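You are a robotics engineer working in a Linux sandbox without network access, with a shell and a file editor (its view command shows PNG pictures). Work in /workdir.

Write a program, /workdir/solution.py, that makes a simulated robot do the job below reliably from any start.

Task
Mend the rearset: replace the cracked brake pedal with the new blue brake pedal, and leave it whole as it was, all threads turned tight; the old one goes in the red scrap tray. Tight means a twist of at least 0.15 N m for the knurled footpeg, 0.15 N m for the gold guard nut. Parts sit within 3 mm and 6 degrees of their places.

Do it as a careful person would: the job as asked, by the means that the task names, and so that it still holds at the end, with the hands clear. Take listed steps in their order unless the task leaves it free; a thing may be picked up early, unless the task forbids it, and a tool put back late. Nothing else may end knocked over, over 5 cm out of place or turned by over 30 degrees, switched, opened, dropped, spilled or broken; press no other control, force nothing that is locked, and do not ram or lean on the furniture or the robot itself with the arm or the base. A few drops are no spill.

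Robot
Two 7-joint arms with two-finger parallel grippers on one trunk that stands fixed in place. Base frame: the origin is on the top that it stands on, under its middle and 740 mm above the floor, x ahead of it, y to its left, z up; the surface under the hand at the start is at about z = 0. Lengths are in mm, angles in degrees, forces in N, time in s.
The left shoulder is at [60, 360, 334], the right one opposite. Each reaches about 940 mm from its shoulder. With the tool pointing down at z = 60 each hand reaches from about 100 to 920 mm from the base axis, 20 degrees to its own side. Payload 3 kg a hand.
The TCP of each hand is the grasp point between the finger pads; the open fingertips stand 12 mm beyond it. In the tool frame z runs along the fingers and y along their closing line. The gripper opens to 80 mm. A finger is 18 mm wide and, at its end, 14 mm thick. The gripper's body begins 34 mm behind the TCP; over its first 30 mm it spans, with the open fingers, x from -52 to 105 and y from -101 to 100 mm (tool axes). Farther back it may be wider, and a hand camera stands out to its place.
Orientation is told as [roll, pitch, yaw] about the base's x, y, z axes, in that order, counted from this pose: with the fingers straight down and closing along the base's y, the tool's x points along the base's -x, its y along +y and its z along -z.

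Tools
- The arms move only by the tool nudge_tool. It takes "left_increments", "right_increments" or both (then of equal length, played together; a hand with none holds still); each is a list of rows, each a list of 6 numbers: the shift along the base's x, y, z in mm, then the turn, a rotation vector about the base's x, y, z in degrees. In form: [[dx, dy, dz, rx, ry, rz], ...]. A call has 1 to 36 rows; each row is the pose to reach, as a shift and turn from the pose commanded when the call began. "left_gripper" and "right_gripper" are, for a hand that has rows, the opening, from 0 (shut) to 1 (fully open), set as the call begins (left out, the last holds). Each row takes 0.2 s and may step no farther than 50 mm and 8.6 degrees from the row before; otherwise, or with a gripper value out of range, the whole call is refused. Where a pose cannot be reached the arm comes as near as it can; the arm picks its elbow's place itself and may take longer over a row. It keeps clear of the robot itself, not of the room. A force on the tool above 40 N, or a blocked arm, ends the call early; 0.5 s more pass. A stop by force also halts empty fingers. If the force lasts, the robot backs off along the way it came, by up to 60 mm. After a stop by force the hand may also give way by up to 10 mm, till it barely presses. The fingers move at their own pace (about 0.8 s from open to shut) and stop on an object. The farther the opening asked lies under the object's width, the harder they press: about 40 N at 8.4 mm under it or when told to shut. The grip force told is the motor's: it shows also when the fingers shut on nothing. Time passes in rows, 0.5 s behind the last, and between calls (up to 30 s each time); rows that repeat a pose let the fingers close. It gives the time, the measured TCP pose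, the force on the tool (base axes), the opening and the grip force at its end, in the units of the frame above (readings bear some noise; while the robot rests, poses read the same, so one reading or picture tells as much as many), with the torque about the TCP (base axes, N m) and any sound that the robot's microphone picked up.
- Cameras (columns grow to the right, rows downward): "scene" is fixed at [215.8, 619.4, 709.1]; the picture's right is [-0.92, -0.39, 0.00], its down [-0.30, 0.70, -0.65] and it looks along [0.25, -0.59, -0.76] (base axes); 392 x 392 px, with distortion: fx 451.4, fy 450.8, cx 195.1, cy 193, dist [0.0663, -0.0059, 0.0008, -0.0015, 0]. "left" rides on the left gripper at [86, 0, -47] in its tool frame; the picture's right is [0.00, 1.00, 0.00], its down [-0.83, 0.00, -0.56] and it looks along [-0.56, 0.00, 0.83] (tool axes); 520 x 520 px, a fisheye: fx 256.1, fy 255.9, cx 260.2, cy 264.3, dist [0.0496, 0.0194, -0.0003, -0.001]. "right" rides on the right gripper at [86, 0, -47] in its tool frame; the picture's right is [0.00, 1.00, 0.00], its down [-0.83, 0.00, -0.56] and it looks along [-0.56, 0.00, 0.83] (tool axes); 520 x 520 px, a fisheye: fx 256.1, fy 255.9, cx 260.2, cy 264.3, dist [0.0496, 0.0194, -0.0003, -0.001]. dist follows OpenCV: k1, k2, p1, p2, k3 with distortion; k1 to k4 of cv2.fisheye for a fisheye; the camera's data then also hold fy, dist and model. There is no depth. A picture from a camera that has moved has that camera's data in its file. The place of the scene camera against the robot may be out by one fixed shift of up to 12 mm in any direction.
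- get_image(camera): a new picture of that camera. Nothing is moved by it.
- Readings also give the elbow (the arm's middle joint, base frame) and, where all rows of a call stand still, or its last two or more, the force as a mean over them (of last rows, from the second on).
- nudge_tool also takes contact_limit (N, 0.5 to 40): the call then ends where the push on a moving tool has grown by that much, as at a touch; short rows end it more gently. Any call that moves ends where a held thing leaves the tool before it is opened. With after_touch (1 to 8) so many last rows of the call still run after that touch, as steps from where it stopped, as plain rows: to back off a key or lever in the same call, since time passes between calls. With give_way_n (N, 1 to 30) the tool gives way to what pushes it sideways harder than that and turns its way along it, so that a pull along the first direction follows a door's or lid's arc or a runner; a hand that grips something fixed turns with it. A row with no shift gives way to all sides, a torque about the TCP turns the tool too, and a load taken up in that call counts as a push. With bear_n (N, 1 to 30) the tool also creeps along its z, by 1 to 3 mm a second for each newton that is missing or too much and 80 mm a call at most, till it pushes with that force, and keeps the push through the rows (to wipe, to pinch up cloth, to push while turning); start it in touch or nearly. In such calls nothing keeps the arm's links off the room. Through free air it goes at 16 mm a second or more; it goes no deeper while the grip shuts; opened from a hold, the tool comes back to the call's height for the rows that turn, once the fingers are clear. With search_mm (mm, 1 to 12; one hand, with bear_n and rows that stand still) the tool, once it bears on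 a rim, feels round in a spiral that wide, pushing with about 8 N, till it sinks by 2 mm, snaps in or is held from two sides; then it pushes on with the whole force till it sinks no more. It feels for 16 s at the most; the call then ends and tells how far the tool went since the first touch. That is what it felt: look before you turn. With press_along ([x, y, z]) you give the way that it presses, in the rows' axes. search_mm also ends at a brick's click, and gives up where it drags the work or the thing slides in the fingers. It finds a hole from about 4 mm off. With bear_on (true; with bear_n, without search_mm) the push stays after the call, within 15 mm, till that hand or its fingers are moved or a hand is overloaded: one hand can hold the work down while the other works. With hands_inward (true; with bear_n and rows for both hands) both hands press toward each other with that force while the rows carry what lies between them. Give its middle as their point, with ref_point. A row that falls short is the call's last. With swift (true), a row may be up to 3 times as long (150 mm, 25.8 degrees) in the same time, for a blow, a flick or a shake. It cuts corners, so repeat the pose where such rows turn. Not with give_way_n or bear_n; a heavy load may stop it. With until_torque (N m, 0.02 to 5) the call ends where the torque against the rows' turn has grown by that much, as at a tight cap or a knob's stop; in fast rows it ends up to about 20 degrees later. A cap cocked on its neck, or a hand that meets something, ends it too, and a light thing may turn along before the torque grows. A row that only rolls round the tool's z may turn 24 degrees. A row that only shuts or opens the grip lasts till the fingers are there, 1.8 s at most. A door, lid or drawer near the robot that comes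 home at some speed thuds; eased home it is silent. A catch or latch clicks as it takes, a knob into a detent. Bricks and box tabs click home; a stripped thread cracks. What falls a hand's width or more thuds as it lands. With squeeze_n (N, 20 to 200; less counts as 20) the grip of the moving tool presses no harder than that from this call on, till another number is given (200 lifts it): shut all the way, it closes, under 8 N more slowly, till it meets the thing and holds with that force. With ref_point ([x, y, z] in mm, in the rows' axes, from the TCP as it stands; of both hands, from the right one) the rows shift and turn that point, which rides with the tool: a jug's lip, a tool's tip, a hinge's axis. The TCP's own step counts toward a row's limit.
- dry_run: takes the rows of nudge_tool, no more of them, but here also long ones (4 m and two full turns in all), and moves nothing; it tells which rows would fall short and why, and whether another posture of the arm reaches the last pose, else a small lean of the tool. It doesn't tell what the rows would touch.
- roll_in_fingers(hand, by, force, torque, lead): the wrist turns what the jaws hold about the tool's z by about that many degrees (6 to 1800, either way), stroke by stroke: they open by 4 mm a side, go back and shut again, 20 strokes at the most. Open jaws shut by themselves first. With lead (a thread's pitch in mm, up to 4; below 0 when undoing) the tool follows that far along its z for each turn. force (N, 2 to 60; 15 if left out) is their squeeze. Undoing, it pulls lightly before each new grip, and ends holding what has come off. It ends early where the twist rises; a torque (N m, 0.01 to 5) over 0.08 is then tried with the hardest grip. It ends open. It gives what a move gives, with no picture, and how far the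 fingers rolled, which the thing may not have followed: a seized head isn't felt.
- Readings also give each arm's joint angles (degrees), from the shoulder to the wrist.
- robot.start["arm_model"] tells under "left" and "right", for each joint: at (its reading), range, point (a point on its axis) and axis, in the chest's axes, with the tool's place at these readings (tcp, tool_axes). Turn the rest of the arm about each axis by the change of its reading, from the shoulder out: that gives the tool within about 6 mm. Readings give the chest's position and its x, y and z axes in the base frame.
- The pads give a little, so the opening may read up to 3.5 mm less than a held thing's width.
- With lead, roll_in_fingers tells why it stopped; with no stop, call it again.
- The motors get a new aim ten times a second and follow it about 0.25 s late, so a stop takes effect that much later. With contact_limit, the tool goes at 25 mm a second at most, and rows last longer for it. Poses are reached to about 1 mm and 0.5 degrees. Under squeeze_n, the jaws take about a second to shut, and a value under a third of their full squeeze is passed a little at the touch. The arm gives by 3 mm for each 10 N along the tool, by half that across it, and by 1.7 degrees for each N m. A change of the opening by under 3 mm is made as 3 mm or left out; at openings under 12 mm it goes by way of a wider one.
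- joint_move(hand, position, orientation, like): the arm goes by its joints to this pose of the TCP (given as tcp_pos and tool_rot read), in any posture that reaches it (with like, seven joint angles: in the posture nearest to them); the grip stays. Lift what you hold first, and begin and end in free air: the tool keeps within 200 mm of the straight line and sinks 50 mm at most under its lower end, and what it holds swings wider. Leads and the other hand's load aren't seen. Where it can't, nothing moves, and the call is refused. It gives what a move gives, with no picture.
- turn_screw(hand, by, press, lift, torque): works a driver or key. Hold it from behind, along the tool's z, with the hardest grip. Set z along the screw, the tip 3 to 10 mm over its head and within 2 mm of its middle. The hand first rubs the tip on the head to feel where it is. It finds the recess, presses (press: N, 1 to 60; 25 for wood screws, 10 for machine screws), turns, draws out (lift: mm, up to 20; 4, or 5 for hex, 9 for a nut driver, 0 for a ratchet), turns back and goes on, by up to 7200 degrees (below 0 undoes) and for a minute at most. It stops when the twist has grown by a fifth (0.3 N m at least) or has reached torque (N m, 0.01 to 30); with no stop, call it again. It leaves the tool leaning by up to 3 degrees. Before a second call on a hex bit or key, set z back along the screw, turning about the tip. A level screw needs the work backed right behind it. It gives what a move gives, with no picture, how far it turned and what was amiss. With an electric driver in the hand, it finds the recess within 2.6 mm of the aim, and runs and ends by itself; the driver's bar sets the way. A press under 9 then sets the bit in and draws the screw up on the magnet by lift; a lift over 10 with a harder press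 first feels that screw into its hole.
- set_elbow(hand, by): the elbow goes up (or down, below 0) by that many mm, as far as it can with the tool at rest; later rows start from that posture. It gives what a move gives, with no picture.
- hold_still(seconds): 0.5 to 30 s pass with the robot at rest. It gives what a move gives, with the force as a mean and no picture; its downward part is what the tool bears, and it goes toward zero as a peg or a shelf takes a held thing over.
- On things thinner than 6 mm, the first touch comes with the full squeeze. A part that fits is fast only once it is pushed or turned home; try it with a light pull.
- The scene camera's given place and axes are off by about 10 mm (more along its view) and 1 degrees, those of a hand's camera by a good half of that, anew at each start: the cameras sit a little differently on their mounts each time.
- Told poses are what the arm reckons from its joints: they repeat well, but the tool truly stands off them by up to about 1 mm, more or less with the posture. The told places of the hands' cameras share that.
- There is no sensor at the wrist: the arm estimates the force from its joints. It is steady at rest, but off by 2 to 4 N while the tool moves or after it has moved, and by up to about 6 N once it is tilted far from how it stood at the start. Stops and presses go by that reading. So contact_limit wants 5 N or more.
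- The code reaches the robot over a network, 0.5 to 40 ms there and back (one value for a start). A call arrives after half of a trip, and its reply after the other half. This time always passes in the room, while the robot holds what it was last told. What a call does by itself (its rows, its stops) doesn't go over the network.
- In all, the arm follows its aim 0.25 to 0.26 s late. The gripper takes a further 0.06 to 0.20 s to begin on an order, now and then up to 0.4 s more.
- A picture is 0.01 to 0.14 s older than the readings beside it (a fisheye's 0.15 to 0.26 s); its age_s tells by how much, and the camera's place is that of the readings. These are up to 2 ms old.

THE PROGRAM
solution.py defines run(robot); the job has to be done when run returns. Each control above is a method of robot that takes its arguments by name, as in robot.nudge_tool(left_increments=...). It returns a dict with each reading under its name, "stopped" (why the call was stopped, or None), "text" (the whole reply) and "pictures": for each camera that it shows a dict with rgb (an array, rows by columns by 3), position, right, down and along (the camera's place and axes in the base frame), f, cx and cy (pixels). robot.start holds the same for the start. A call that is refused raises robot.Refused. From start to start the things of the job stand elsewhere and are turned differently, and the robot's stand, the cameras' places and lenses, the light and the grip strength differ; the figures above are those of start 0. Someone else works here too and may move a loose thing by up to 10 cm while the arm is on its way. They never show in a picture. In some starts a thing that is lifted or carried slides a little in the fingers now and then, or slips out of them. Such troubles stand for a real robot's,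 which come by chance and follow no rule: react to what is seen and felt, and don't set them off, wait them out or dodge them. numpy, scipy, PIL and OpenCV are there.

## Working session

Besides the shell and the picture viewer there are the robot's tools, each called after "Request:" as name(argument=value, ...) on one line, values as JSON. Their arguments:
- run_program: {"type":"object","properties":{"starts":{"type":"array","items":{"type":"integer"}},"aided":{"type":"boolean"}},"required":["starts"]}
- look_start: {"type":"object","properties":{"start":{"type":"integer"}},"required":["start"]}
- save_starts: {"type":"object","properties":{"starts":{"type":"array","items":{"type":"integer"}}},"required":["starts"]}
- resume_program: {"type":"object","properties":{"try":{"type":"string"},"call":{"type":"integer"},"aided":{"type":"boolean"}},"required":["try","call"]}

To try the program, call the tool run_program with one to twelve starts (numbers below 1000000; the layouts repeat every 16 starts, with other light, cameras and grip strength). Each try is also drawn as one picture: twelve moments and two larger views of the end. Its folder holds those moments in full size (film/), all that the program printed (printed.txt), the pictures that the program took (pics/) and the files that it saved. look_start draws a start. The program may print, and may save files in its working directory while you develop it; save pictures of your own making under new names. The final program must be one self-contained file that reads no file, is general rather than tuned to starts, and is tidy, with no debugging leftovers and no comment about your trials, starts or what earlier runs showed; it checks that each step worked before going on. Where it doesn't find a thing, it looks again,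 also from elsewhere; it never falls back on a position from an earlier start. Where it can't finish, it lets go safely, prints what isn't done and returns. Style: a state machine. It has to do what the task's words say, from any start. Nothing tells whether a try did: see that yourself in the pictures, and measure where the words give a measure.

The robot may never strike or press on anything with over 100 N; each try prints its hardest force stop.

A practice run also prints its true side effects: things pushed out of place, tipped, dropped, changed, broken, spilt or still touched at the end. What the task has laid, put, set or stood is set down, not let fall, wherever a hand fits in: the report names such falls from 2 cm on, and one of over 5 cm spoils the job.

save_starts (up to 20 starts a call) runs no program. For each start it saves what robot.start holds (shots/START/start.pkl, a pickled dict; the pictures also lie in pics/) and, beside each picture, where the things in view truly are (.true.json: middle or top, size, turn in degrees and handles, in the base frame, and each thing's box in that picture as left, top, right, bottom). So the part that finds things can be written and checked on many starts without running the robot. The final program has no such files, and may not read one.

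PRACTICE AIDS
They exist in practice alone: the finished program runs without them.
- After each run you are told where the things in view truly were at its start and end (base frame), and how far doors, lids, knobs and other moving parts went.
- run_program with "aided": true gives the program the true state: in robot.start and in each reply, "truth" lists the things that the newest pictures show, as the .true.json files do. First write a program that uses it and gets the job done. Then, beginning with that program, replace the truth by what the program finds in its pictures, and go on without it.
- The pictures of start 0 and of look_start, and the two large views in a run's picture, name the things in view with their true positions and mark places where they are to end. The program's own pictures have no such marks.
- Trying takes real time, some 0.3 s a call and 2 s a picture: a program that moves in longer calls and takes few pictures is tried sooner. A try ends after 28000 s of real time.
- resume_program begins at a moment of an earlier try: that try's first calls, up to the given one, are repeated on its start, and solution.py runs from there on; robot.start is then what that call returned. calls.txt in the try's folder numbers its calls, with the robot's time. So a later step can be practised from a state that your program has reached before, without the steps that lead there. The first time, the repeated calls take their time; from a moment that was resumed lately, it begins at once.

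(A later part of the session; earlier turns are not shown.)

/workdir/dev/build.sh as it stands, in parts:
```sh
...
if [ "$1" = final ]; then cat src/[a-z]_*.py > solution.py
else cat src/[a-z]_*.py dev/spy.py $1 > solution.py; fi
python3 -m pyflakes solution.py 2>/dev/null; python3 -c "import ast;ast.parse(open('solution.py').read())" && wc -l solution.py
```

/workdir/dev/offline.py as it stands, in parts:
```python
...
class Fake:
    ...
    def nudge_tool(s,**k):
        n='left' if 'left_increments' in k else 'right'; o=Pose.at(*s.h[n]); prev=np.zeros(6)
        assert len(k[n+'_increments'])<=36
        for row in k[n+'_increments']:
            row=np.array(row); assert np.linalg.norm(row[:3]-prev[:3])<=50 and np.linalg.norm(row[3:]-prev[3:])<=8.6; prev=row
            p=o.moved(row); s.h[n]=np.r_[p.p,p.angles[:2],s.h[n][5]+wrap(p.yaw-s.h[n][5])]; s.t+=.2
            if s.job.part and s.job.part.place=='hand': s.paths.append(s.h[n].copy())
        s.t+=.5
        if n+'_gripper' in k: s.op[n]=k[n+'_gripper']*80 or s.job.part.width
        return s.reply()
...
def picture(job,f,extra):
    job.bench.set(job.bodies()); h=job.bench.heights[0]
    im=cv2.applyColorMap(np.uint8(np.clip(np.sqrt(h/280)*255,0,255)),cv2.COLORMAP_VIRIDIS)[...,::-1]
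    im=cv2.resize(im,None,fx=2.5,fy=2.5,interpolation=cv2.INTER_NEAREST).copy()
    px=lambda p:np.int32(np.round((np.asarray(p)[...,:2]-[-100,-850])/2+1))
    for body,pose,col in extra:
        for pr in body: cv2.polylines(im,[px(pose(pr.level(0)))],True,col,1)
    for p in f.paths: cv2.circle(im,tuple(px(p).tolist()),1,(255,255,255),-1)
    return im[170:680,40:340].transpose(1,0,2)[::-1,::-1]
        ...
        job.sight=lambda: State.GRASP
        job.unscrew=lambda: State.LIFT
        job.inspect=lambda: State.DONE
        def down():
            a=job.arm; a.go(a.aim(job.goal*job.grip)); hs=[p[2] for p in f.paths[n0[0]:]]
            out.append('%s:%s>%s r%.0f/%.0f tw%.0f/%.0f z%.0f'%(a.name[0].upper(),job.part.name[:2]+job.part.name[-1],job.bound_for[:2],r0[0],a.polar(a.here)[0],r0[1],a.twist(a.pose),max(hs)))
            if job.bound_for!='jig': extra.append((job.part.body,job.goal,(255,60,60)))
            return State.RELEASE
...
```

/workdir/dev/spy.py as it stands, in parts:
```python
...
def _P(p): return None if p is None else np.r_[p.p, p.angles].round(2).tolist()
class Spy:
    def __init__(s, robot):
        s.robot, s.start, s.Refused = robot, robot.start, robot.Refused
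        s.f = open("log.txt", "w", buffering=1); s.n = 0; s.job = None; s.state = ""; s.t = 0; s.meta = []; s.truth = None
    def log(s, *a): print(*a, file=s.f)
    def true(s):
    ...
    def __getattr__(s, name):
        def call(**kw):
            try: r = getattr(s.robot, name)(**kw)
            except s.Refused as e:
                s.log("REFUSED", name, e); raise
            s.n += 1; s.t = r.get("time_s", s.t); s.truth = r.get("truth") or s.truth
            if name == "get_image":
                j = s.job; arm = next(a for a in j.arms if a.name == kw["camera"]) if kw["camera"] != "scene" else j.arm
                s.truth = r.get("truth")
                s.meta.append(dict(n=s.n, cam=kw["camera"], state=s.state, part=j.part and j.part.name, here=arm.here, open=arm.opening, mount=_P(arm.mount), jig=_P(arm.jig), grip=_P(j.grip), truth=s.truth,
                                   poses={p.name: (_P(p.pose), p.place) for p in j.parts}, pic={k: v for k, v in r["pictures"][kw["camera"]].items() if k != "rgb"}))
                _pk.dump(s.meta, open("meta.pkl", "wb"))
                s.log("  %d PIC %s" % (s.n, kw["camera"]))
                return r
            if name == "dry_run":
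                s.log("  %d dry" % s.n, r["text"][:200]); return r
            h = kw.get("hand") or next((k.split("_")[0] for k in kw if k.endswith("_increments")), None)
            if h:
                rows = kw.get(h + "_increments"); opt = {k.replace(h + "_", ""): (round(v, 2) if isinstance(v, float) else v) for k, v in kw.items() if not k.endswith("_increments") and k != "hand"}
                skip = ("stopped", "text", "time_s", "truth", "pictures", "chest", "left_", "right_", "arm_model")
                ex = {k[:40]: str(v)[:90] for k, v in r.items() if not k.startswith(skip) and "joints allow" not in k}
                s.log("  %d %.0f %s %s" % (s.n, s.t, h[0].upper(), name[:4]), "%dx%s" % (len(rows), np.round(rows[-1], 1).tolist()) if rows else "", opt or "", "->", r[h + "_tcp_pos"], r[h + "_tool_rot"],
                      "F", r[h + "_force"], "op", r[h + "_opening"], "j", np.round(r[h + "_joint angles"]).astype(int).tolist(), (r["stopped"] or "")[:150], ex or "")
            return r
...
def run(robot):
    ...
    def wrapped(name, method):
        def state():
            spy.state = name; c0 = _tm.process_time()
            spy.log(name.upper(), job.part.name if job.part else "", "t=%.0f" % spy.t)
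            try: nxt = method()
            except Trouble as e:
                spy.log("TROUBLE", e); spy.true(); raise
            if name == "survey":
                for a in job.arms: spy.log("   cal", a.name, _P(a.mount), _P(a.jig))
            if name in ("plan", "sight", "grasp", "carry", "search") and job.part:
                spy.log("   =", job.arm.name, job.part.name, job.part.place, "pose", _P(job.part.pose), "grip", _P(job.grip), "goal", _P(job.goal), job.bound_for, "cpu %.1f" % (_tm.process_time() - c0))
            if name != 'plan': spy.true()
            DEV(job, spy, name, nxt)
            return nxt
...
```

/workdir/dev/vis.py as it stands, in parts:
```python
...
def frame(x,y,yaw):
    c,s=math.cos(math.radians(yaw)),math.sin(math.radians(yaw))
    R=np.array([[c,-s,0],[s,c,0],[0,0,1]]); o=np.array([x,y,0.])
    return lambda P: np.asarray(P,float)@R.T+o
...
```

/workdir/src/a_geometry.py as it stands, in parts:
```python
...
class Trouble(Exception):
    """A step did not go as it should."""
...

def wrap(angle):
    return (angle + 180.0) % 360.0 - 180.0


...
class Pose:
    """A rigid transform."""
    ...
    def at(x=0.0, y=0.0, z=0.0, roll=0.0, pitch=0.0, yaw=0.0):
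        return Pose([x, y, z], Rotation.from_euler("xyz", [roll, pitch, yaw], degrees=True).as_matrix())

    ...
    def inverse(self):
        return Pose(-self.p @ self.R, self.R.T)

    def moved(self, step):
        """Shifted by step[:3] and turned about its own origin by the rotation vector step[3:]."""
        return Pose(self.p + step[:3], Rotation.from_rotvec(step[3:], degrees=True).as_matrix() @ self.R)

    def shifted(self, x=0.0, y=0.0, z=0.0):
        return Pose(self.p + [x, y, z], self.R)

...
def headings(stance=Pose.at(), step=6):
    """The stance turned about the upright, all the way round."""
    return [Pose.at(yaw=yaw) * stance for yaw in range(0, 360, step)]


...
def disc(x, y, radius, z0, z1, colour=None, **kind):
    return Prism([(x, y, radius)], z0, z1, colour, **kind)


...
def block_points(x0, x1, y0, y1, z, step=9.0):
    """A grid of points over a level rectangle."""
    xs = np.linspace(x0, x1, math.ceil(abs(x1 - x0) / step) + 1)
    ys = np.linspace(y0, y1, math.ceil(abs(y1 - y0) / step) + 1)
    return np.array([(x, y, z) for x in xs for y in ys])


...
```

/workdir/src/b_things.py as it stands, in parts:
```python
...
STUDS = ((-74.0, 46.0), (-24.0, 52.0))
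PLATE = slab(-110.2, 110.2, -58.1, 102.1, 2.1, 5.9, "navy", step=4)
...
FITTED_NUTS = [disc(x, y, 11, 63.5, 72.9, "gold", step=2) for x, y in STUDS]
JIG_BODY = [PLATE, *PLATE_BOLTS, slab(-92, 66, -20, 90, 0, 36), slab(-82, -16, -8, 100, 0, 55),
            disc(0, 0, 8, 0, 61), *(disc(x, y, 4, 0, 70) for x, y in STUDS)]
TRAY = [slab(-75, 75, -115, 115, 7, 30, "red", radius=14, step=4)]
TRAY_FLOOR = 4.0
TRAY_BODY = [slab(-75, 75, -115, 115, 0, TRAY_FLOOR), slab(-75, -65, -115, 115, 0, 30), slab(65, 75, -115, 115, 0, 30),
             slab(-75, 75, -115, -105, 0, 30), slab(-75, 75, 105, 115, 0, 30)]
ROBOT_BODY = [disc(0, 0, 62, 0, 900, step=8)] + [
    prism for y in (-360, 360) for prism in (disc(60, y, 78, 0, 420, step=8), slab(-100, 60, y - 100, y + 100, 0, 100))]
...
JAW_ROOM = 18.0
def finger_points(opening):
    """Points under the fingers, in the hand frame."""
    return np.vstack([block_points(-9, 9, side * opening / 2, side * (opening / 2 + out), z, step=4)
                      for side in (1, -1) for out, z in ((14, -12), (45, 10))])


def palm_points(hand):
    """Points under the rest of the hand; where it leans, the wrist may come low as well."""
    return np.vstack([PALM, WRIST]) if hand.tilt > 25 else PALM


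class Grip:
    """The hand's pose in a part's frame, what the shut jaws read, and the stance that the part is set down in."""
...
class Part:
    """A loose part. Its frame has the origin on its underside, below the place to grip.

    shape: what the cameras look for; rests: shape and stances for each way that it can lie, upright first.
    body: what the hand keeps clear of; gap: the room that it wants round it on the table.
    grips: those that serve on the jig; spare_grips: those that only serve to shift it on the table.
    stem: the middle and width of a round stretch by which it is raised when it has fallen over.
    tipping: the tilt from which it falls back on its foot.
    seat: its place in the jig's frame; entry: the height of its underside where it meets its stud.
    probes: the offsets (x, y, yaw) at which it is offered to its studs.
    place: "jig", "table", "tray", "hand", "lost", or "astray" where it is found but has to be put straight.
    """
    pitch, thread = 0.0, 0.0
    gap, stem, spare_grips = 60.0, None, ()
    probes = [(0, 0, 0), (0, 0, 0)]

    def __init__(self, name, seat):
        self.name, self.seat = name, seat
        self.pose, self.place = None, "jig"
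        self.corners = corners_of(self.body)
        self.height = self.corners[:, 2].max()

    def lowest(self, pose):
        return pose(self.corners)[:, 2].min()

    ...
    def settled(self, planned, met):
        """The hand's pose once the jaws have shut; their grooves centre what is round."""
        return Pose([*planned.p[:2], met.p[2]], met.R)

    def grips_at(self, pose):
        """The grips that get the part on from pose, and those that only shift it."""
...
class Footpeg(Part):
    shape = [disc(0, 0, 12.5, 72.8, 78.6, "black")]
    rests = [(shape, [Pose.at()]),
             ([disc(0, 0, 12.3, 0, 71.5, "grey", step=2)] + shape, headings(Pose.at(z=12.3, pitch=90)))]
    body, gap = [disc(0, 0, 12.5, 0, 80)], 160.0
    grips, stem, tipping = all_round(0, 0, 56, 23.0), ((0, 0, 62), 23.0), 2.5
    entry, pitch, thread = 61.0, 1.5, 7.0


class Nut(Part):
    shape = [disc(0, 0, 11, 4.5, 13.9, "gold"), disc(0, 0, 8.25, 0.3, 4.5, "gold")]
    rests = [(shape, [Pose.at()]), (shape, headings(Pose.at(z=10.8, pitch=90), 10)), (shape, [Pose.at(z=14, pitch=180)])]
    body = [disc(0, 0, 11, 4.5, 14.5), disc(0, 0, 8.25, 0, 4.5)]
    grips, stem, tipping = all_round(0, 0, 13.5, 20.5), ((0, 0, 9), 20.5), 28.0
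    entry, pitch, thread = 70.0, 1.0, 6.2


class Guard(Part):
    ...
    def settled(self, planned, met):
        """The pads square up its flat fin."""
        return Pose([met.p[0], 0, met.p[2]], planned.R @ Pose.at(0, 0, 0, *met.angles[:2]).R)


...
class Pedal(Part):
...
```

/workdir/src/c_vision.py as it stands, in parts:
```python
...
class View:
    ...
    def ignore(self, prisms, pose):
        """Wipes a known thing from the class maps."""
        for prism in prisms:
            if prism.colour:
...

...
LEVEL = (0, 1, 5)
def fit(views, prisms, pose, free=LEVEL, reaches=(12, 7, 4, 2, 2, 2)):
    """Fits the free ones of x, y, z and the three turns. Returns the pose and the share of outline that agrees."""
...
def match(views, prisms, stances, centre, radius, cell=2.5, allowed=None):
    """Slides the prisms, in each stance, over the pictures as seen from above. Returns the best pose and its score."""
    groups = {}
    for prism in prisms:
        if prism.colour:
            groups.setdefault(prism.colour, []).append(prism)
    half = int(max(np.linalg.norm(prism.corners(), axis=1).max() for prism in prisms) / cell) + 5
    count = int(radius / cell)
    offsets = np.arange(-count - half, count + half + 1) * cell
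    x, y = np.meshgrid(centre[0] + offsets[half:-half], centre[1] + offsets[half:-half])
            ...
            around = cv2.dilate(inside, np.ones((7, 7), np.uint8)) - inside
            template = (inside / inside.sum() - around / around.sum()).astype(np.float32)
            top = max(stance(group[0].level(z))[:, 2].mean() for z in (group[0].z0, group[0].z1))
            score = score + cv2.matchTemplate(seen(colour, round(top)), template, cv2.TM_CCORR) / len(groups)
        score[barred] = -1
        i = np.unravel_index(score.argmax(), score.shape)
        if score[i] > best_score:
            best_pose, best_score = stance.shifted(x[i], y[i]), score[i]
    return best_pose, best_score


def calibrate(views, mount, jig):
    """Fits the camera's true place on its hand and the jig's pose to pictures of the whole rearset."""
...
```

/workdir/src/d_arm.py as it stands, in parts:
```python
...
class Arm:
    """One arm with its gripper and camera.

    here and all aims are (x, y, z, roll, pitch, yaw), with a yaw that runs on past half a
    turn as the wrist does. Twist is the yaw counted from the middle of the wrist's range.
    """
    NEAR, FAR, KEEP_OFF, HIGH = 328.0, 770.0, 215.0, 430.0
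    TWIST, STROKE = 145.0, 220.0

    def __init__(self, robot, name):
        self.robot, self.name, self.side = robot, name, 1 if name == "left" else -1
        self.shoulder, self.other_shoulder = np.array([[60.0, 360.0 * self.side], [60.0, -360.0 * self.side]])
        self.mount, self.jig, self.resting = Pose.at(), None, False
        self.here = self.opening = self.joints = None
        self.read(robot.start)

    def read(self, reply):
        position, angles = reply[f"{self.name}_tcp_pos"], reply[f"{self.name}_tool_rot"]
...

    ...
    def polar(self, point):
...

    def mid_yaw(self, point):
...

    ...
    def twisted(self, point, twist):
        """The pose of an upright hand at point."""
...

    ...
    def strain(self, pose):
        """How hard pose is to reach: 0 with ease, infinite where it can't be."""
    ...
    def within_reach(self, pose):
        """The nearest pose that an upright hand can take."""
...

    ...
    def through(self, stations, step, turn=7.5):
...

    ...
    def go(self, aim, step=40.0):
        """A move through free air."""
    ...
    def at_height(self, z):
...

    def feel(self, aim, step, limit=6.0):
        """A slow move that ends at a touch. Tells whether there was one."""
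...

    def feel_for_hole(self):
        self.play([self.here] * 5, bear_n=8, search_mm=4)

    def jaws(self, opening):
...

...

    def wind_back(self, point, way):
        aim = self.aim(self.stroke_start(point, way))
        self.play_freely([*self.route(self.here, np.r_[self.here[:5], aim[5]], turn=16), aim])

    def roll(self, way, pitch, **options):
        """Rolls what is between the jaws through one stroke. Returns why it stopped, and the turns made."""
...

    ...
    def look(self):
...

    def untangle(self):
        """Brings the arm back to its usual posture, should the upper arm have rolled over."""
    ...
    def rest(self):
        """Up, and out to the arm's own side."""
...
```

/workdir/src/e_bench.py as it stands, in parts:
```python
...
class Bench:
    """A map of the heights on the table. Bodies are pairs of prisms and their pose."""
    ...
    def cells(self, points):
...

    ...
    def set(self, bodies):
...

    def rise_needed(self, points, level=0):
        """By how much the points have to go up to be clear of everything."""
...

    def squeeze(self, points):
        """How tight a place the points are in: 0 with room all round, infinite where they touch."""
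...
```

```bash
cd /workdir; cat > src/f_job.py <<'EOF'
# ---------------------------------------------------------------------------- the job

class State(enum.Enum):
    SURVEY = enum.auto()
    PLAN = enum.auto()
    SIGHT = enum.auto()
    GRASP = enum.auto()
    UNSCREW = enum.auto()
    LIFT = enum.auto()
    CARRY = enum.auto()
    LAY = enum.auto()
    MOUNT = enum.auto()
    TIGHTEN = enum.auto()
    RELEASE = enum.auto()
    VERIFY = enum.auto()
    INSPECT = enum.auto()
    SEARCH = enum.auto()
    RECOVER = enum.auto()
    GIVE_UP = enum.auto()
    DONE = enum.auto()


class Job:
    """The state machine. Each state is a method of the same name that returns the next state.

    An errand is a part and the place that it has to get to. PLAN starts each one; SEARCH and
    RECOVER lead back to PLAN after a mishap.
    """
    ATTEMPTS = 60
    TORQUE = 0.3

    def __init__(self, robot):
        self.mishaps = Trouble, robot.Refused
        self.arms = [Arm(robot, "right"), Arm(robot, "left")]
        self.footpeg = Footpeg("footpeg", Pose.at(z=47))
        self.nuts = [Nut(f"guard nut {i + 1}", Pose.at(x, y, 59)) for i, (x, y) in enumerate(STUDS)]
        self.old, self.new = Pedal("cracked pedal", "rust"), Pedal("blue pedal", "blue")
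        kept = [self.footpeg, *self.nuts, Guard("heel guard", Pose.at(-64, 3, 54))]
        self.parts = kept + [self.old, self.new]
        self.errands = ([(part, "table") for part in kept] + [(self.old, "tray"), (self.new, "jig")]
                        + [(part, "jig") for part in reversed(kept)])
        self.jig = self.tray = self.bench = None
        self.arm = self.part = self.grip = self.goal = self.bound_for = self.target = None
        self.aside, self.attempts, self.failures = False, 0, []

    def run(self):
        state = State.SURVEY
        while state is not State.DONE:
            if state in (State.PLAN, State.RECOVER):
                self.attempts += 1
                state = state if self.attempts <= self.ATTEMPTS else State.GIVE_UP
            try:
                state = getattr(self, state.name.lower())()
            except self.mishaps as trouble:
                print(f"{state.name.lower()}: {trouble}")
                state = State.RECOVER

    # ------------------------------------------------------------------------ getting about

    def lying_parts(self, without=None):
        return [part for part in self.parts if part is not without and part.place not in ("hand", "lost")]

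    def bodies(self, without=None):
        return ([(ROBOT_BODY, Pose.at()), (JIG_BODY, self.jig), (TRAY_BODY, self.tray)]
                + [(part.body, part.pose) for part in self.lying_parts(without)])

    def take_arm(self, arm):
        for other in self.arms:
            if other is not arm:
                other.rest()
        self.arm = arm

    def hand_points(self, pose):
        """The underside of the working hand and of its load on the way to pose, in the hand frame."""
        points = [palm_points(max(pose, self.arm.pose, key=lambda hand: hand.tilt)), finger_points(self.arm.opening)]
        if self.part and self.part.place == "hand":
            points.append(self.grip.hand.inverse()(self.part.corners))
        return np.vstack(points)

    def travel(self, pose):
        """Up to the least height that clears all on the way, across, and down to pose."""
        self.bench.set(self.bodies())
        arm, points, self.target = self.arm, self.hand_points(pose), pose
        start, end = arm.here, arm.aim(pose)
        hub = arm.aim(arm.within_reach(Pose.at(*self.jig([0, 20, 0]), yaw=start[5])))
        options = []
        for way in ([end], [np.r_[start[:3], end[3:]], end], [np.r_[end[:3], start[3:]], end],
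                    [hub, np.r_[hub[:3], end[3:]], end]):
            floor = max(aim[2] + self.bench.rise_needed(Pose.at(*aim)(points)) for aim in [start, *arm.through(way, 15)])
            height = max(floor + 10 + 10 * min(4, len(self.failures)), start[2], end[2])
            if height <= arm.HIGH + 5 and all(abs(aim[5] - arm.mid_yaw(aim)) <= arm.TWIST + 5 for aim in way[:-1]):
                stations = [np.r_[aim[:2], height, aim[3:]] for aim in [start, *way]] + [end]
                options.append((height + 10 * len(way), stations))
        if not options:
            raise Trouble("there is no clear way")
        ways = [stations for _, stations in sorted(options, key=first)]
        for aim in next(filter(arm.can_pass, ways), ways[0]):
            if np.linalg.norm(aim - arm.here) > 2:
                arm.go(aim)

    def withdraw(self):
        """Lets go, and lifts the open fingers clear."""
        arm = self.arm
        if arm.opening < self.grip.width + 8:
            arm.jaws(self.grip.width + JAW_ROOM)
        arm.go(arm.at_height(min(arm.HIGH, arm.here[2] + 45)), step=15)

    def holding(self):
        return abs(self.arm.opening - self.grip.width) < 3.5

    def check_hold(self):
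        if not self.holding():
            raise Trouble(f"the {self.part.name} has left the fingers")

    def stroke_start(self, rise, way):
        """The hand's pose for the next stroke, when the part stands this far up its thread."""
        part = self.part
        height = part.grips[0].hand.p[2] + np.clip(rise, part.hover, part.thread)
        return self.arm.stroke_start(self.seat(part, self.arm)([0, 0, height]), way)

    def turn(self, way, rise, **options):
        """Works the thread stroke by stroke until something stops it. Returns why, and the turns made."""
        arm, part, turns = self.arm, self.part, 0
        for _ in range(math.ceil((part.thread / part.pitch + 4) * 360 / arm.STROKE)):
            stop, turned = arm.roll(way, part.pitch, **options)
            turns += turned
            if "nothing" in stop:
                part.place = "lost"
            if stop:
                return stop, turns
            arm.wind_back(self.stroke_start(rise - way * turns * part.pitch, way))
        return "it turns on and on", turns

    # ------------------------------------------------------------------------ planning

    @staticmethod
    def seat(part, arm):
        return arm.jig * part.seat

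    def ease(self, part, place, arm, grip, hand):
        """The cost of holding part at place with the hand at this pose; infinite where that can't be."""
        cost = 150 * sum(other is arm and np.linalg.norm(pose.p[:2] - hand.p[:2]) < 50
                         and abs(wrap(pose.yaw - hand.yaw)) < 30 for other, pose in self.failures)
        if part.pitch and place == "jig":
            hand = arm.twisted(hand.p, 0)
            cost += 4 * max(0, 420 - arm.polar(hand.p)[0])
        cost += arm.strain(hand)
        if cost == math.inf:
            return cost
        palm = self.bench.squeeze(hand(palm_points(hand)))
        if place in ("jig", "tray"):
            return cost if palm < math.inf else palm
        return cost + palm + min(300, self.bench.squeeze(hand(grip.fingers)))

    def spots(self, part, stance, near):
        """Costs and poses on bare table for part, cheapest first: near, but out of the way of what is to come."""
        x, y = np.meshgrid(self.bench.XS[::4], self.bench.YS[::4])
        places = np.c_[x.ravel(), y.ravel()]
        places = places[(self.bench.room[self.bench.cells(places)] > 30) & (places[:, 0] > 110)]
        cost = np.linalg.norm(places - near[:2], axis=1)
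        busy = [(np.zeros(3), 190), (self.jig.p, part.gap)]
        busy += [(self.tray([0, y, 0]), part.gap) for y in (-40, 40)]
        busy += [(other.pose(grip.hand.p), max(part.gap, other.gap)) for other in self.lying_parts(part)
                 if other.place == "table" for grip in [other.grips[0], *other.spare_grips[:1]]]
        for point, gap in busy:
            cost += 4 * np.maximum(0, gap - np.linalg.norm(places - point[:2], axis=1))
        stances = headings(stance, 15)
        for i in np.argsort(cost)[:400]:
            for pose in (turned.shifted(*places[i]) for turned in stances):
                if self.bench.room[self.bench.cells(pose(part.corners))].min() > 22:
                    yield cost[i], pose

    def goals(self, part, place, arm, grip, hand):
        if place == "table":
            return self.spots(part, grip.stance, hand.p)
        if place == "tray":
            return [(abs(x), self.tray * Pose.at(x, 0, TRAY_FLOOR, yaw=yaw) * Pose.at(-38.5, 4))
                    for x in (0, -15, 15) for yaw in (90, -90)]
        seat = self.seat(part, arm)
        return [(0, Pose.at(*seat.p, yaw=arm.stroke_start(seat.p, 1).yaw - grip.hand.yaw) if part.pitch else seat)]

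    def goal_for(self, part, place, arm, grip, hand, onward=None):
        """The cost and the pose at place to which this hold best brings part; with onward, one that leads on there."""
        best = math.inf, None
        for cost, goal in self.goals(part, place, arm, grip, hand):
            if cost >= best[0]:
                break
            end = goal * grip.hand
            cost += self.ease(part, place, arm, grip, end) + 0.15 * abs(arm.twist(end) - arm.twist(hand))
            if cost < best[0] and (not onward or self.hold_for(part, goal, "table", onward, limit=160)):
                best = cost, goal
        return best

    def hold_for(self, part, pose, origin, place, limit, stopover=False):
        """The arm and grip that best bring part from pose to place, or to a stopover on its way; None if none can."""
        grips, spare_grips = part.grips_at(pose)
        holds = []
        for arm, grip in itertools.product(self.arms, [*grips, *spare_grips] if stopover else grips):
            hand = pose * grip.hand
            change = 0.1 * abs(wrap(hand.yaw - arm.here[5])) if arm is self.arm else 60
            holds.append((self.ease(part, origin, arm, grip, hand) + change, arm, grip, hand))
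        place, onward = ("table", place) if stopover else (place, None)
        least, best = math.inf, None
        for cost, arm, grip, hand in sorted(holds, key=first):
            if cost >= min(limit, least) or (best and place == "table"):
                break
            cost += self.goal_for(part, place, arm, grip, hand, onward)[0]
            if cost < least:
                least, best = cost, (arm, grip)
        return best

    # ------------------------------------------------------------------------ finding

    def look_from(self, pose):
        """A picture from pose, or from as near to it as the hand safely gets."""
        pose = self.arm.within_reach(pose)
        self.bench.set(self.bodies())
        self.travel(pose.shifted(z=max(0, self.bench.rise_needed(pose(self.hand_points(pose))) + 10)))
        return self.arm.look()

    def look_down_on(self, point):
        return self.look_from(Pose.at(*point[:2], 270, yaw=self.arm.here[5]) * Pose.at(40))

    def overviews(self, arms):
        """Pictures of the whole table from high up, taken as they are asked for; each attempt has its own viewpoints."""
        off = 20 * (self.attempts % 3)
        for arm, (x, y, z, yaw) in itertools.product(arms, ((300, 0, 330, 0), (310, -260, 310, -45), (330, 50, 310, -180))):
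            self.take_arm(arm)
            aim = arm.aim(arm.within_reach(Pose.at(x + off, (y + off) * arm.side, z, yaw=yaw * arm.side)))
            arm.go(arm.at_height(max(z, arm.here[2])))
            arm.go(np.r_[aim[:2], arm.here[2], aim[3:]])
            arm.go(aim)
            yield arm.look()

    def single_out(self, part, view):
        """The view without the other parts, some of which have the same colour."""
        for other in self.lying_parts(without=part):
            view.ignore(other.shape, other.pose)
        return view

    @staticmethod
    def find_anywhere(name, shape, views):
        for view in views:
            pose = find(view, shape, headings(), (290, 0), 420, cell=3.5)
            if pose:
                return pose
        raise Trouble(f"the {name} is not to be seen")

    def find_tray(self):
        arm = self.arm
        self.tray = self.find_anywhere("tray", TRAY, itertools.chain([self.look_down_on(self.tray.p)], self.overviews([arm])))

    def in_tray(self, part, pose):
        corners = self.tray.inverse()(pose(part.corners))
        return (np.abs(corners[:, :2]) < [72, 112]).all() and corners[:, 2].min() < TRAY_FLOOR + 6

    def locate(self, part, hand):
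        """The pose of part, which should stand on the table under hand, from close by; None if it isn't there."""
        view = self.look_from(Pose.at(*hand.p[:2], part.height + 55, yaw=hand.yaw) * Pose.at(45))
        stances = [Pose.at(yaw=part.pose.yaw)] if part.pitch else headings()
        return find(self.single_out(part, view), part.shape, stances, part.pose.p, 35, part.cell)

    def clues(self, part):
        """Poses that part may have: where it was last, then what looks most like it in one wide view after another."""
        def untried(points):
            apart = np.linalg.norm(points[..., None, :] - np.array([pose.p[:2] for pose in tried]), axis=-1)
            return (apart.min(-1) > 40) & (self.bench.clutter[self.bench.cells(points)] < 30)

        tried = [part.pose]
        yield part.pose
        arms = sorted(self.arms, key=lambda arm: arm is not self.arm)
        for view in itertools.chain([self.look_down_on(part.pose.p)], self.overviews(arms)):
            self.single_out(part, view)
            score, pose = max((match([view], shape, stances, (290, 0), 420, 2.5, untried)
                               for shape, stances in part.rests), key=first)
            if score > 0.3:
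                tried.append(pose)
                yield pose

    def examine(self, part, clue):
        """Looks at a clue from two sides. Returns the pose of part, or None."""
        point = clue(part.corners.mean(0))
        above = Pose.at(*point)
        self.take_arm(min(self.arms, key=lambda arm: np.linalg.norm(arm.within_reach(above).p - point)
                          + 40 * (arm is not self.arm)))
        self.bench.set(self.bodies())
        point[2] = self.bench.padded[-1][self.bench.cells(point)] + part.height + 65
        views = [self.single_out(part, self.look_from(self.arm.twisted(point, twist) * Pose.at(30)))
                 for twist in sorted((-55, 55), key=lambda twist: abs(twist - self.arm.twist(self.arm.pose)))]
        return recognise(views, part, clue.p, self.bench)

    def place_of(self, part, pose):
        off = self.seat(part, self.arm).inverse() * pose
        if (np.linalg.norm(off.p[:2]) < 3 and abs(off.p[2]) < part.thread + 4 and off.tilt < 8
                and (part.pitch or abs(off.yaw) < 6)):
            return "jig"
        if part is self.old and self.in_tray(part, pose):
            return "tray"
        return "table" if pose.tilt < 4 and abs(pose.p[2]) < 2 else "astray"

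    # ------------------------------------------------------------------------ states

    def survey(self):
        """Calibrates each hand's camera on the jig, finds the things and maps the table."""
        for arm in self.arms:
            arm.go(arm.at_height(arm.HIGH))
        views = []
        for arm in self.arms:
            arm.mount = Pose.at()
            own = list(self.overviews([arm]))
            _, rough = max((match([view], [PLATE] + FITTED_NUTS, headings(step=5), (260, 0), 260, cell=4)
                            for view in own), key=first)
            arm.mount, self.jig, _ = calibrate(own, arm.mount, rough)
            for part in self.parts:
                part.pose = self.jig * part.seat
            self.tray = self.find_anywhere("tray", TRAY, own + views)
            self.new.pose, self.new.place = self.find_anywhere("blue pedal", self.new.shape, own + views), "table"
            self.bench = Bench(own + views, self.bodies())
            for twist, ahead in ((-135, 20), (-45, 45), (45, 0), (135, 30))[::arm.side]:
                own.append(self.look_from(arm.twisted(self.jig([-15, 22, 160]), twist) * Pose.at(ahead)))
            arm.mount, arm.jig, agreement = calibrate(own, arm.mount, self.jig)
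            if agreement < 0.5:
                raise Trouble(f"the {arm.name} camera's pictures don't fit the jig")
            views += own
        self.jig = self.arm.jig
        self.bench = Bench(views, self.bodies())
        return State.PLAN

    def plan(self):
        """Picks the next errand, and the arm and grip for it: a roomy hold if there is one, by a stopover if need be."""
        while self.errands and self.errands[0][0].place == self.errands[0][1]:
            self.errands.pop(0)
        if not self.errands:
            return State.INSPECT
        part, place = self.errands[0]
        if part.place == "lost":
            self.part = part
            return State.SEARCH
        self.bench.set(self.bodies(without=part))
        for limit, self.aside in itertools.product((300, math.inf), (False, True)):
            hold = self.hold_for(part, part.pose, part.place, place, limit, self.aside)
            if hold:
                self.part, (arm, self.grip) = part, hold
                self.take_arm(arm)
                arm.untangle()
                return State.SIGHT
        raise Trouble(f"no hand can bring the {part.name} to the {place}")

    def sight(self):
        """Looks at the loose things of the errand just before they are needed, as they may have been moved."""
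        part, place = self.errands[0]
        if place == "tray":
            self.find_tray()
        if part.place != "table":
            return State.GRASP
        pose = self.locate(part, part.pose * self.grip.hand)
        if not pose:
            return State.SEARCH
        change, part.pose = part.pose.inverse() * pose, pose
        return State.PLAN if np.linalg.norm(change.p) > 8 or abs(change.yaw) > 8 else State.GRASP

    def grasp(self):
        arm, part, grip = self.arm, self.part, self.grip
        threaded = part.pitch and part.place == "jig"
        if part.place == "jig":
            part.pose = self.seat(part, arm)
        hand = self.stroke_start(0, -1) if threaded else part.pose * grip.hand
        arm.jaws(grip.width + (12 if threaded else JAW_ROOM))
        self.travel(hand.shifted(z=40))
        if arm.lower(hand, 8, 0, limit=9) and arm.here[2] > hand.p[2] + 4:
            raise Trouble(f"the fingers met something above the {part.name}")
        met = part.pose.inverse() * arm.pose
        arm.jaws(0)
        if not self.holding():
            part.place = "lost"
            raise Trouble(f"the jaws shut to {arm.opening} mm on the {part.name}")
        if part.pose.tilt < 30:
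            self.grip = Grip(part.settled(grip.hand, met), grip.width)
        return State.UNSCREW if threaded else State.LIFT

    def unscrew(self):
        arm, part = self.arm, self.part
        stop, _ = self.turn(-1, 0, force=35)
        if "come off" not in stop:
            raise Trouble(f"the {part.name} doesn't come off: {stop}")
        arm.jaws(0)
        self.grip = Grip(Pose.at(z=arm.here[2] - arm.PULL - part.thread - part.seat.p[2]), self.grip.width)
        return State.LIFT

    def lift(self):
        arm, part, start = self.arm, self.part, self.arm.here
        clear = arm.at_height(max(start[2] + 12, self.grip.hand.p[2] + 75 if part.place == "jig" else 0))
        origin, part.place = part.place, "hand"
        stuck = all(arm.feel(clear, 4, limit=15) for _ in range(2))
        self.check_hold()
        if stuck:
            arm.feel(start, 2, limit=35)
            part.place = origin
            raise Trouble(f"the {part.name} is stuck")
        return State.CARRY

    def carry(self):
        """Brings the part over its place, or over a spot on the table where it is to be set aside."""
        arm, part, place = self.arm, self.part, self.errands[0][1]
        self.bench.set(self.bodies())
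        for self.bound_for, onward in [(place, None), ("table", place), ("table", None)][self.aside:]:
            _, self.goal = self.goal_for(part, self.bound_for, arm, self.grip, arm.pose, onward)
            if self.goal:
                break
        else:
            raise Trouble(f"there is no place for the {part.name}")
        above = part.entry + 22 - self.goal.p[2] if self.bound_for == "jig" else 32
        self.travel((self.goal * self.grip.hand).shifted(z=above))
        self.check_hold()
        return State.MOUNT if self.bound_for == "jig" else State.LAY

    def lay(self):
        """Sets the part down by touch; one that hangs askew in the fingers is pressed flat."""
        arm, part, hand = self.arm, self.part, self.goal * self.grip.hand
        touched = arm.lower(hand, 6, 10)
        if arm.here[2] > hand.p[2] + 3:
            arm.feel(arm.aim(hand), 1.0, limit=10)
        self.check_hold()
        if not touched or (arm.here[2] > hand.p[2] + 12 and not self.aside):
            raise Trouble(f"the {part.name} doesn't come down on the {self.bound_for}")
        return State.RELEASE

    def mount(self):
        """Lowers the part over its studs until it bears on its seat or on its thread."""
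        arm, part = self.arm, self.part
        depth = part.entry - self.goal.p[2] - part.thread
        for x, y, yaw in part.probes:
            hand = self.goal * Pose.at(x, y, part.thread, yaw=yaw) * self.grip.hand
            touched = arm.lower(hand, depth + 4, 4)
            if part.pitch and self.holding() and arm.here[2] > hand.p[2] + 2.5:
                arm.feel_for_hole()
            self.check_hold()
            if touched and arm.here[2] < hand.p[2] + 2.5:
                return State.TIGHTEN if part.pitch else State.RELEASE
            arm.feel(arm.at_height(hand.p[2] + depth + 22), 4, limit=25)
        raise Trouble(f"the {part.name} doesn't go over its stud")

    def tighten(self):
        """Turns the part home. Until that has gone well, it counts as due to be taken off again."""
        part = self.part
        part.place, part.pose = "jig", self.seat(part, self.arm)
        self.errands.insert(0, (part, "table"))
        stop, turns = self.turn(1, part.thread, force=15, torque=self.TORQUE)
        if "torque asked" not in stop or turns < part.thread / part.pitch - 1.5:
            raise Trouble(f"the {part.name} is not tight after {turns:.1f} turns: {stop}")
        self.errands.pop(0)
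        return State.RELEASE

    def release(self):
        part = self.part
        part.place = self.bound_for
        part.pose = self.seat(part, self.arm) if part.place == "jig" else self.goal
        self.withdraw()
        return State.PLAN if part.place == "jig" else State.VERIFY

    def verify(self):
        """Checks that the part has come to lie where it should."""
        part = self.part
        if part.place == "tray":
            self.find_tray()
            return State.PLAN if self.in_tray(part, part.pose) else State.SEARCH
        pose = part.pose.tilt < 1 and self.locate(part, Pose.at(*part.pose.p, yaw=self.arm.here[5]))
        if not pose:
            return State.SEARCH
        part.pose = pose
        return State.PLAN

    def inspect(self):
        """A last look at the rearset; then the hands go clear."""
        arm = self.arm
        view = self.look_from(arm.twisted(self.jig([0, 10, 190]), 0) * Pose.at(20))
        for part in [self.new, self.footpeg, *self.nuts]:
            seat = self.seat(part, arm)
            pose, agreement = fit([view], part.shape, seat, LEVEL[:2], reaches=(4, 2, 2))
            if agreement < 0.15 or np.linalg.norm(pose.p - seat.p) > 3:
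                print(f"The {part.name} is not to be seen in its place.")
        arm.rest()
        return State.DONE

    def search(self):
        """Finds a part that isn't where it was. One that doesn't stand properly is first put on the table."""
        part = self.part
        part.place = "lost"
        for clue in self.clues(part):
            pose = self.examine(part, clue)
            if pose:
                part.place = self.place_of(part, pose)
                part.pose = Pose.at(*pose.p[:2], yaw=pose.yaw) if part.place == "table" else pose
                if part.place == "astray" or (part.place == "jig" and part.pitch):
                    self.errands.insert(0, (part, "table"))
                return State.PLAN
        raise Trouble(f"the {part.name} is not to be seen")

    def recover(self):
        """Sets aside what is still held, so as to take it anew; else gets the hand clear."""
        arm, part = self.arm, self.part
        if not part:
            return State.SURVEY
        if part.place == "hand":
            arm.jaws(0)
        if part.place == "hand" and not self.holding():
            below = arm.pose * self.grip.hand.inverse()
            part.place, part.pose = "lost", Pose.at(*below.p[:2], yaw=below.yaw)
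        else:
            self.failures.append((arm, self.target))
        if part.place == "hand":
            self.aside = True
            return State.CARRY
        self.withdraw()
        return State.SEARCH if part.place == "astray" else State.PLAN

    def give_up(self):
        """Sets down what is held, gets the hands clear and tells what is left to do."""
        if self.part and self.part.place == "hand" and self.holding():
            self.aside = True
            with contextlib.suppress(*self.mishaps):
                self.carry()
            with contextlib.suppress(*self.mishaps):
                self.arm.feel(self.arm.at_height(0), 1.5)
                self.withdraw()
        for arm in self.arms:
            with contextlib.suppress(*self.mishaps):
                arm.jaws(45)
                arm.rest()
        print("Not done:", ", ".join(f"{part.name} to the {place}" for part, place in self.errands) or "the last look")
        return State.DONE


def run(robot):
    Job(robot).run()
EOF
python3 - <<'EOF'
import re
def sub(f,a,b,n=1):
    s=open(f).read(); assert s.count(a)>=1,(f,a); open(f,'w').write(s.replace(a,b)); 
sub('src/a_geometry.py','''def wrap(angle):''','''def first(items):
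    return items[0]


def wrap(angle):''')
sub('src/b_things.py','''    seat: its place in the jig's frame; entry: the height of its underside where it meets its stud.
''','''    cell: the grain at which it is looked for.
    seat: its place in the jig's frame; entry: the height of its underside where it meets its stud.
    hover: by how much the hand stays above the grip on the seated part, to turn clear of its neighbours.
''')
sub('src/b_things.py','''    pitch, thread = 0.0, 0.0
    gap, stem, spare_grips = 60.0, None, ()''','''    pitch, thread, hover = 0.0, 0.0, 0.0
    gap, cell, stem, spare_grips = 60.0, 2.5, None, ()''')
sub('src/b_things.py','''    body = [disc(0, 0, 11, 4.5, 14.5), disc(0, 0, 8.25, 0, 4.5)]''','''    body, cell = [disc(0, 0, 11, 4.5, 14.5), disc(0, 0, 8.25, 0, 4.5)], 1.5''')
sub('src/b_things.py','''    entry, pitch, thread = 70.0, 1.0, 6.2''','''    entry, pitch, thread, hover = 70.0, 1.0, 6.2, 3.0''')
sub('src/b_things.py','''    body, gap = [disc(0, 0, 12.5, 0, 80)], 160.0''','''    body, gap, cell = [disc(0, 0, 12.5, 0, 80)], 160.0, 2.0''')
sub('src/c_vision.py','Returns the best pose and its score."""','Returns the best score and its pose."""')
sub('src/c_vision.py','''    return best_pose, best_score
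''','''    return best_score, best_pose


def find(view, prisms, stances, centre, radius, cell):
    """The pose of a thing that stands on the table within radius of centre, or None."""
    score, pose = match([view], prisms, stances, centre, radius, cell)
    if score < 0.3:
        return None
    pose, agreement = fit([view], prisms, pose, LEVEL if len(stances) > 1 else LEVEL[:2])
    return pose if agreement > 0.3 else None


def recognise(views, part, centre, bench):
    """The pose of a part near centre, however it lies and on whatever it lies; None if it isn't there."""
    highest = min(66, bench.heights[bench.cells(block_points(-60, 60, -60, 60, 0) + centre)].max())
    found = []
    for shape, stances in part.rests:
        levels = [match(views, shape, [stance.shifted(z=z) for stance in stances], centre, 60, part.cell)
                  for z in np.arange(0, highest + 1, 6)]
        for (score, pose), flat in ((levels[0], True), (max(levels, key=first), False)):
            pose, agreement = fit(views, shape, pose, LEVEL if flat else range(6))
            under = bench.heights[bench.cells(pose(part.corners))]
            borne = np.median(under) == 0 if flat else -3 < part.lowest(pose) < under.max() + 6
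            if score > 0.45 and agreement > 0.3 and borne:
                found.append((score + agreement + 0.15 * flat, pose))
    return max(found, key=first)[1] if found else None
''')
sub('src/d_arm.py','''    TWIST, STROKE = 145.0, 220.0
''','''    TWIST, STROKE = 145.0, 220.0
    PULL = 4.8  # by how much the hand draws a part up once it has come off its thread
''')
sub('src/d_arm.py','''    def feel_for_hole(self):''','''    def lower(self, pose, near, beyond, limit=6.0):
        """Feels its way down: briskly to near above pose, then slowly to beyond under it."""
        return (self.feel(self.aim(pose.shifted(z=near)), 4.0, limit=9.0)
                or self.feel(self.aim(pose.shifted(z=-beyond)), 1.1, limit))

    def feel_for_hole(self):''')
sub('src/d_arm.py','''    def wind_back(self, point, way):
        aim = self.aim(self.stroke_start(point, way))
''','''    def wind_back(self, pose):
        aim = self.aim(pose)
''')
sub('dev/spy.py','grip=_P(j.grip)','grip=_P(j.grip and j.grip.hand)')
sub('dev/spy.py','"grip", _P(job.grip)','"grip", _P(job.grip and job.grip.hand), "aside" if job.aside else ""')
sub('dev/spy.py','"carry", "search")','"carry", "search", "verify", "unscrew")')
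sub('dev/spy.py','''s.log("  %d dry" % s.n, r["text"][:200]); return r''','''
                if "fall short" in r["text"] or not s.dry: s.log("  %d dry" % s.n, r["text"][:260])
                s.dry = True; return r'''.lstrip('\n').lstrip())
sub('dev/spy.py','s.truth = None\n','s.truth = None; s.dry = False\n')
sub('dev/offline.py',"or s.job.part.width","or s.job.grip.width")
sub('dev/offline.py',"h=job.bench.heights[0]","h=job.bench.padded[0]")
sub('dev/offline.py',"job.goal*job.grip)","job.goal*job.grip.hand)")
sub('dev/offline.py',"job.unscrew=lambda: State.LIFT","job.verify=lambda: State.PLAN\n        def uns():\n            a=job.arm; a.go(a.aim(a.twisted(a.here[:3]+[0,0,8],30))); job.grip=Grip(Pose.at(z=job.part.grips[0].hand.p[2]),job.grip.width); return State.LIFT\n        job.unscrew=uns")
EOF
python3 dev/offline.py 012_start{0,1,2,3,5,6,8,9,10,12,13,14}
```

```text
start0 1s 201 L:fog>ta r452/548 tw30/37 z142 | L:gu1>ta r423/496 tw30/58 z96 | L:gu2>ta r464/662 tw30/63 z96 | L:hed>ta r402/484 tw6/48 z101 | L:crl>tr r452/377 tw3/-121 z96 | L:bll>ji r674/452 tw42/3 z87 | L:hed>ji r484/402 tw48/6 z111 | L:gu2>ji r662/464 tw93/110 z106 | L:gu1>ji r496/423 tw58/110 z106 | L:fog>ji r548/452 tw97/110 z142
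start1 1s 259 R:fog>ta r433/474 tw30/27 z142 | R:gu1>ta r518/496 tw30/-126 z98 | R:gu2>ta r472/372 tw30/44 z104 | R:hed>ta r496/425 tw-31/-42 z111 | R:crl>tr r433/687 tw-38/-125 z96 | L:bll>ta r605/652 tw-88/-103 z68 | L:bll>ji r598/362 tw109/2 z87 | R:hed>ji r425/496 tw-42/-31 z111 | R:gu2>ji r372/472 tw89/110 z106 | R:gu1>ji r496/518 tw-126/110 z106 | R:fog>ji r474/433 tw102/110 z142
start2 1s 225 L:fog>ta r459/576 tw30/36 z131 | L:gu1>ta r413/500 tw30/108 z98 | L:gu2>ta r459/698 tw30/31 z96 | L:hed>ta r401/475 tw20/-34 z101 | R:crl>tr r369/590 tw-14/62 z96 | L:bll>ji r748/459 tw-140/16 z87 | L:hed>ji r475/401 tw-34/20 z111 | L:gu2>ji r698/459 tw91/110 z106 | L:gu1>ji r500/413 tw108/110 z106 | L:fog>ji r576/459 tw96/110 z139
start3 1s 251 L:fog>ta r453/533 tw30/80 z142 | L:gu1>ta r411/496 tw30/126 z98 | L:gu2>ta r456/386 tw30/130 z176 | L:hed>ta r397/630 tw17/-110 z107 | R:crl>tr r352/585 tw-23/57 z96 | L:bll>ji r681/453 tw-26/13 z87 | L:hed>ji r630/397 tw-110/17 z111 | L:gu2>ji r386/456 tw115/110 z176 | L:gu1>ji r496/411 tw126/110 z106 | L:fog>ji r533/453 tw95/110 z142
start5 1s 268 R:fog>ta r416/489 tw30/26 z142 | R:gu1>ta r502/652 tw30/-114 z96 | R:gu2>ta r459/366 tw30/-50 z96 | R:hed>ta r478/372 tw-27/-9 z101 | R:crl>tr r416/671 tw-32/-121 z96 | L:bll>ta r664/541 tw-89/-107 z68 | L:bll>ji r656/374 tw-119/9 z87 | R:hed>ji r372/478 tw-9/-27 z116 | R:gu2>ji r366/459 tw-35/110 z106 | R:gu1>ji r652/502 tw-114/110 z106 | R:fog>ji r489/416 tw26/110 z142
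start6 1s 260 L:fog>ta r421/517 tw30/49 z131 | R:gu1>ta r467/608 tw30/-114 z96 | R:gu2>ta r431/685 tw30/64 z96 | R:hed>ta r435/416 tw-14/-54 z101 | R:crl>tr r380/633 tw-17/-112 z96 | L:bll>ji r630/421 tw-38/21 z87 | R:hed>ji r416/435 tw-54/-14 z111 | R:gu2>ji r685/431 tw64/110 z106 | R:gu1>ji r608/467 tw-114/110 z106 | L:fog>ji r517/421 tw94/110 z139
start8 1s 227 L:fog>ta r490/576 tw30/36 z131 | L:gu1>ta r439/494 tw30/81 z96 | L:gu2>ta r487/496 tw30/126 z96 | L:hed>ta r430/427 tw24/66 z101 | L:crl>tr r490/350 tw19/-99 z96 | R:bll>ji r373/334 tw-95/-12 z96 | R:hed>ji r696/387 tw80/-10 z111 | L:gu2>ji r496/487 tw126/110 z106 | L:gu1>ji r494/439 tw81/110 z106 | L:fog>ji r576/490 tw96/110 z139
start9 1s 232 L:fog>ta r506/530 tw30/88 z142 | L:gu1>ta r465/503 tw30/71 z96 | L:gu2>ta r510/560 tw30/26 z106 | L:hed>ta r451/499 tw16/33 z111 | L:crl>tr r506/386 tw12/-108 z96 | L:bll>ta r653/583 tw-85/21 z128 | L:bll>ji r648/506 tw-86/12 z256 | L:hed>ji r499/451 tw33/16 z111 | L:gu2>ji r560/510 tw26/110 z106 | L:gu1>ji r503/465 tw71/110 z106 | L:fog>ji r530/506 tw103/110 z142
start10 1s 229 R:fog>ta r460/548 tw30/23 z142 | R:gu1>ta r545/713 tw30/79 z96 | R:gu2>ta r502/434 tw30/-98 z96 | R:hed>ta r521/494 tw-27/-128 z101 | R:crl>tr r460/714 tw-33/-122 z96 | R:bll>ta r347/355 tw-93/-63 z68 | R:bll>ji r362/460 tw-126/-33 z96 | R:hed>ji r494/521 tw-128/-27 z111 | R:gu2>ji r434/502 tw-68/110 z106 | R:gu1>ji r713/545 tw79/110 z106 | R:fog>ji r548/460 tw83/110 z142
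start12 1s 265 L:fog>ta r396/474 tw30/44 z142 | R:gu1>ta r494/496 tw30/69 z98 | R:gu2>ta r451/366 tw30/55 z96 | R:hed>ta r469/676 tw-26/53 z101 | R:crl>tr r408/633 tw-31/53 z96 | L:bll>ta r728/708 tw85/135 z68 | L:bll>ji r712/396 tw137/6 z87 | R:hed>ji r676/469 tw53/-26 z111 | R:gu2>ji r366/451 tw70/110 z106 | R:gu1>ji r496/494 tw69/110 z106 | R:fog>ji r517/408 tw-79/110 z142
start13 1s 205 L:fog>ta r441/513 tw30/42 z142 | L:gu1>ta r401/455 tw30/63 z96 | L:gu2>ta r446/662 tw30/78 z96 | L:hed>ta r386/435 tw14/53 z101 | L:crl>tr r441/341 tw11/-112 z96 | L:bll>ji r757/441 tw-140/11 z87 | L:hed>ji r435/386 tw53/14 z111 | L:gu2>ji r662/446 tw93/110 z106 | L:gu1>ji r455/401 tw63/110 z106 | L:fog>ji r513/441 tw102/110 z142
start14 1s 253 L:fog>ta r393/524 tw30/25 z131 | R:gu1>ta r476/494 tw30/67 z98 | R:gu2>ta r431/363 tw30/-8 z96 | R:hed>ta r456/720 tw-33/53 z108 | R:crl>tr r393/636 tw-39/47 z96 | L:bll>ji r654/393 tw-38/3 z87 | R:hed>ji r720/456 tw53/-33 z111 | R:gu2>ji r363/431 tw-8/110 z106 | R:gu1>ji r494/476 tw67/110 z106 | R:fog>ji r417/393 tw91/110 z139
```

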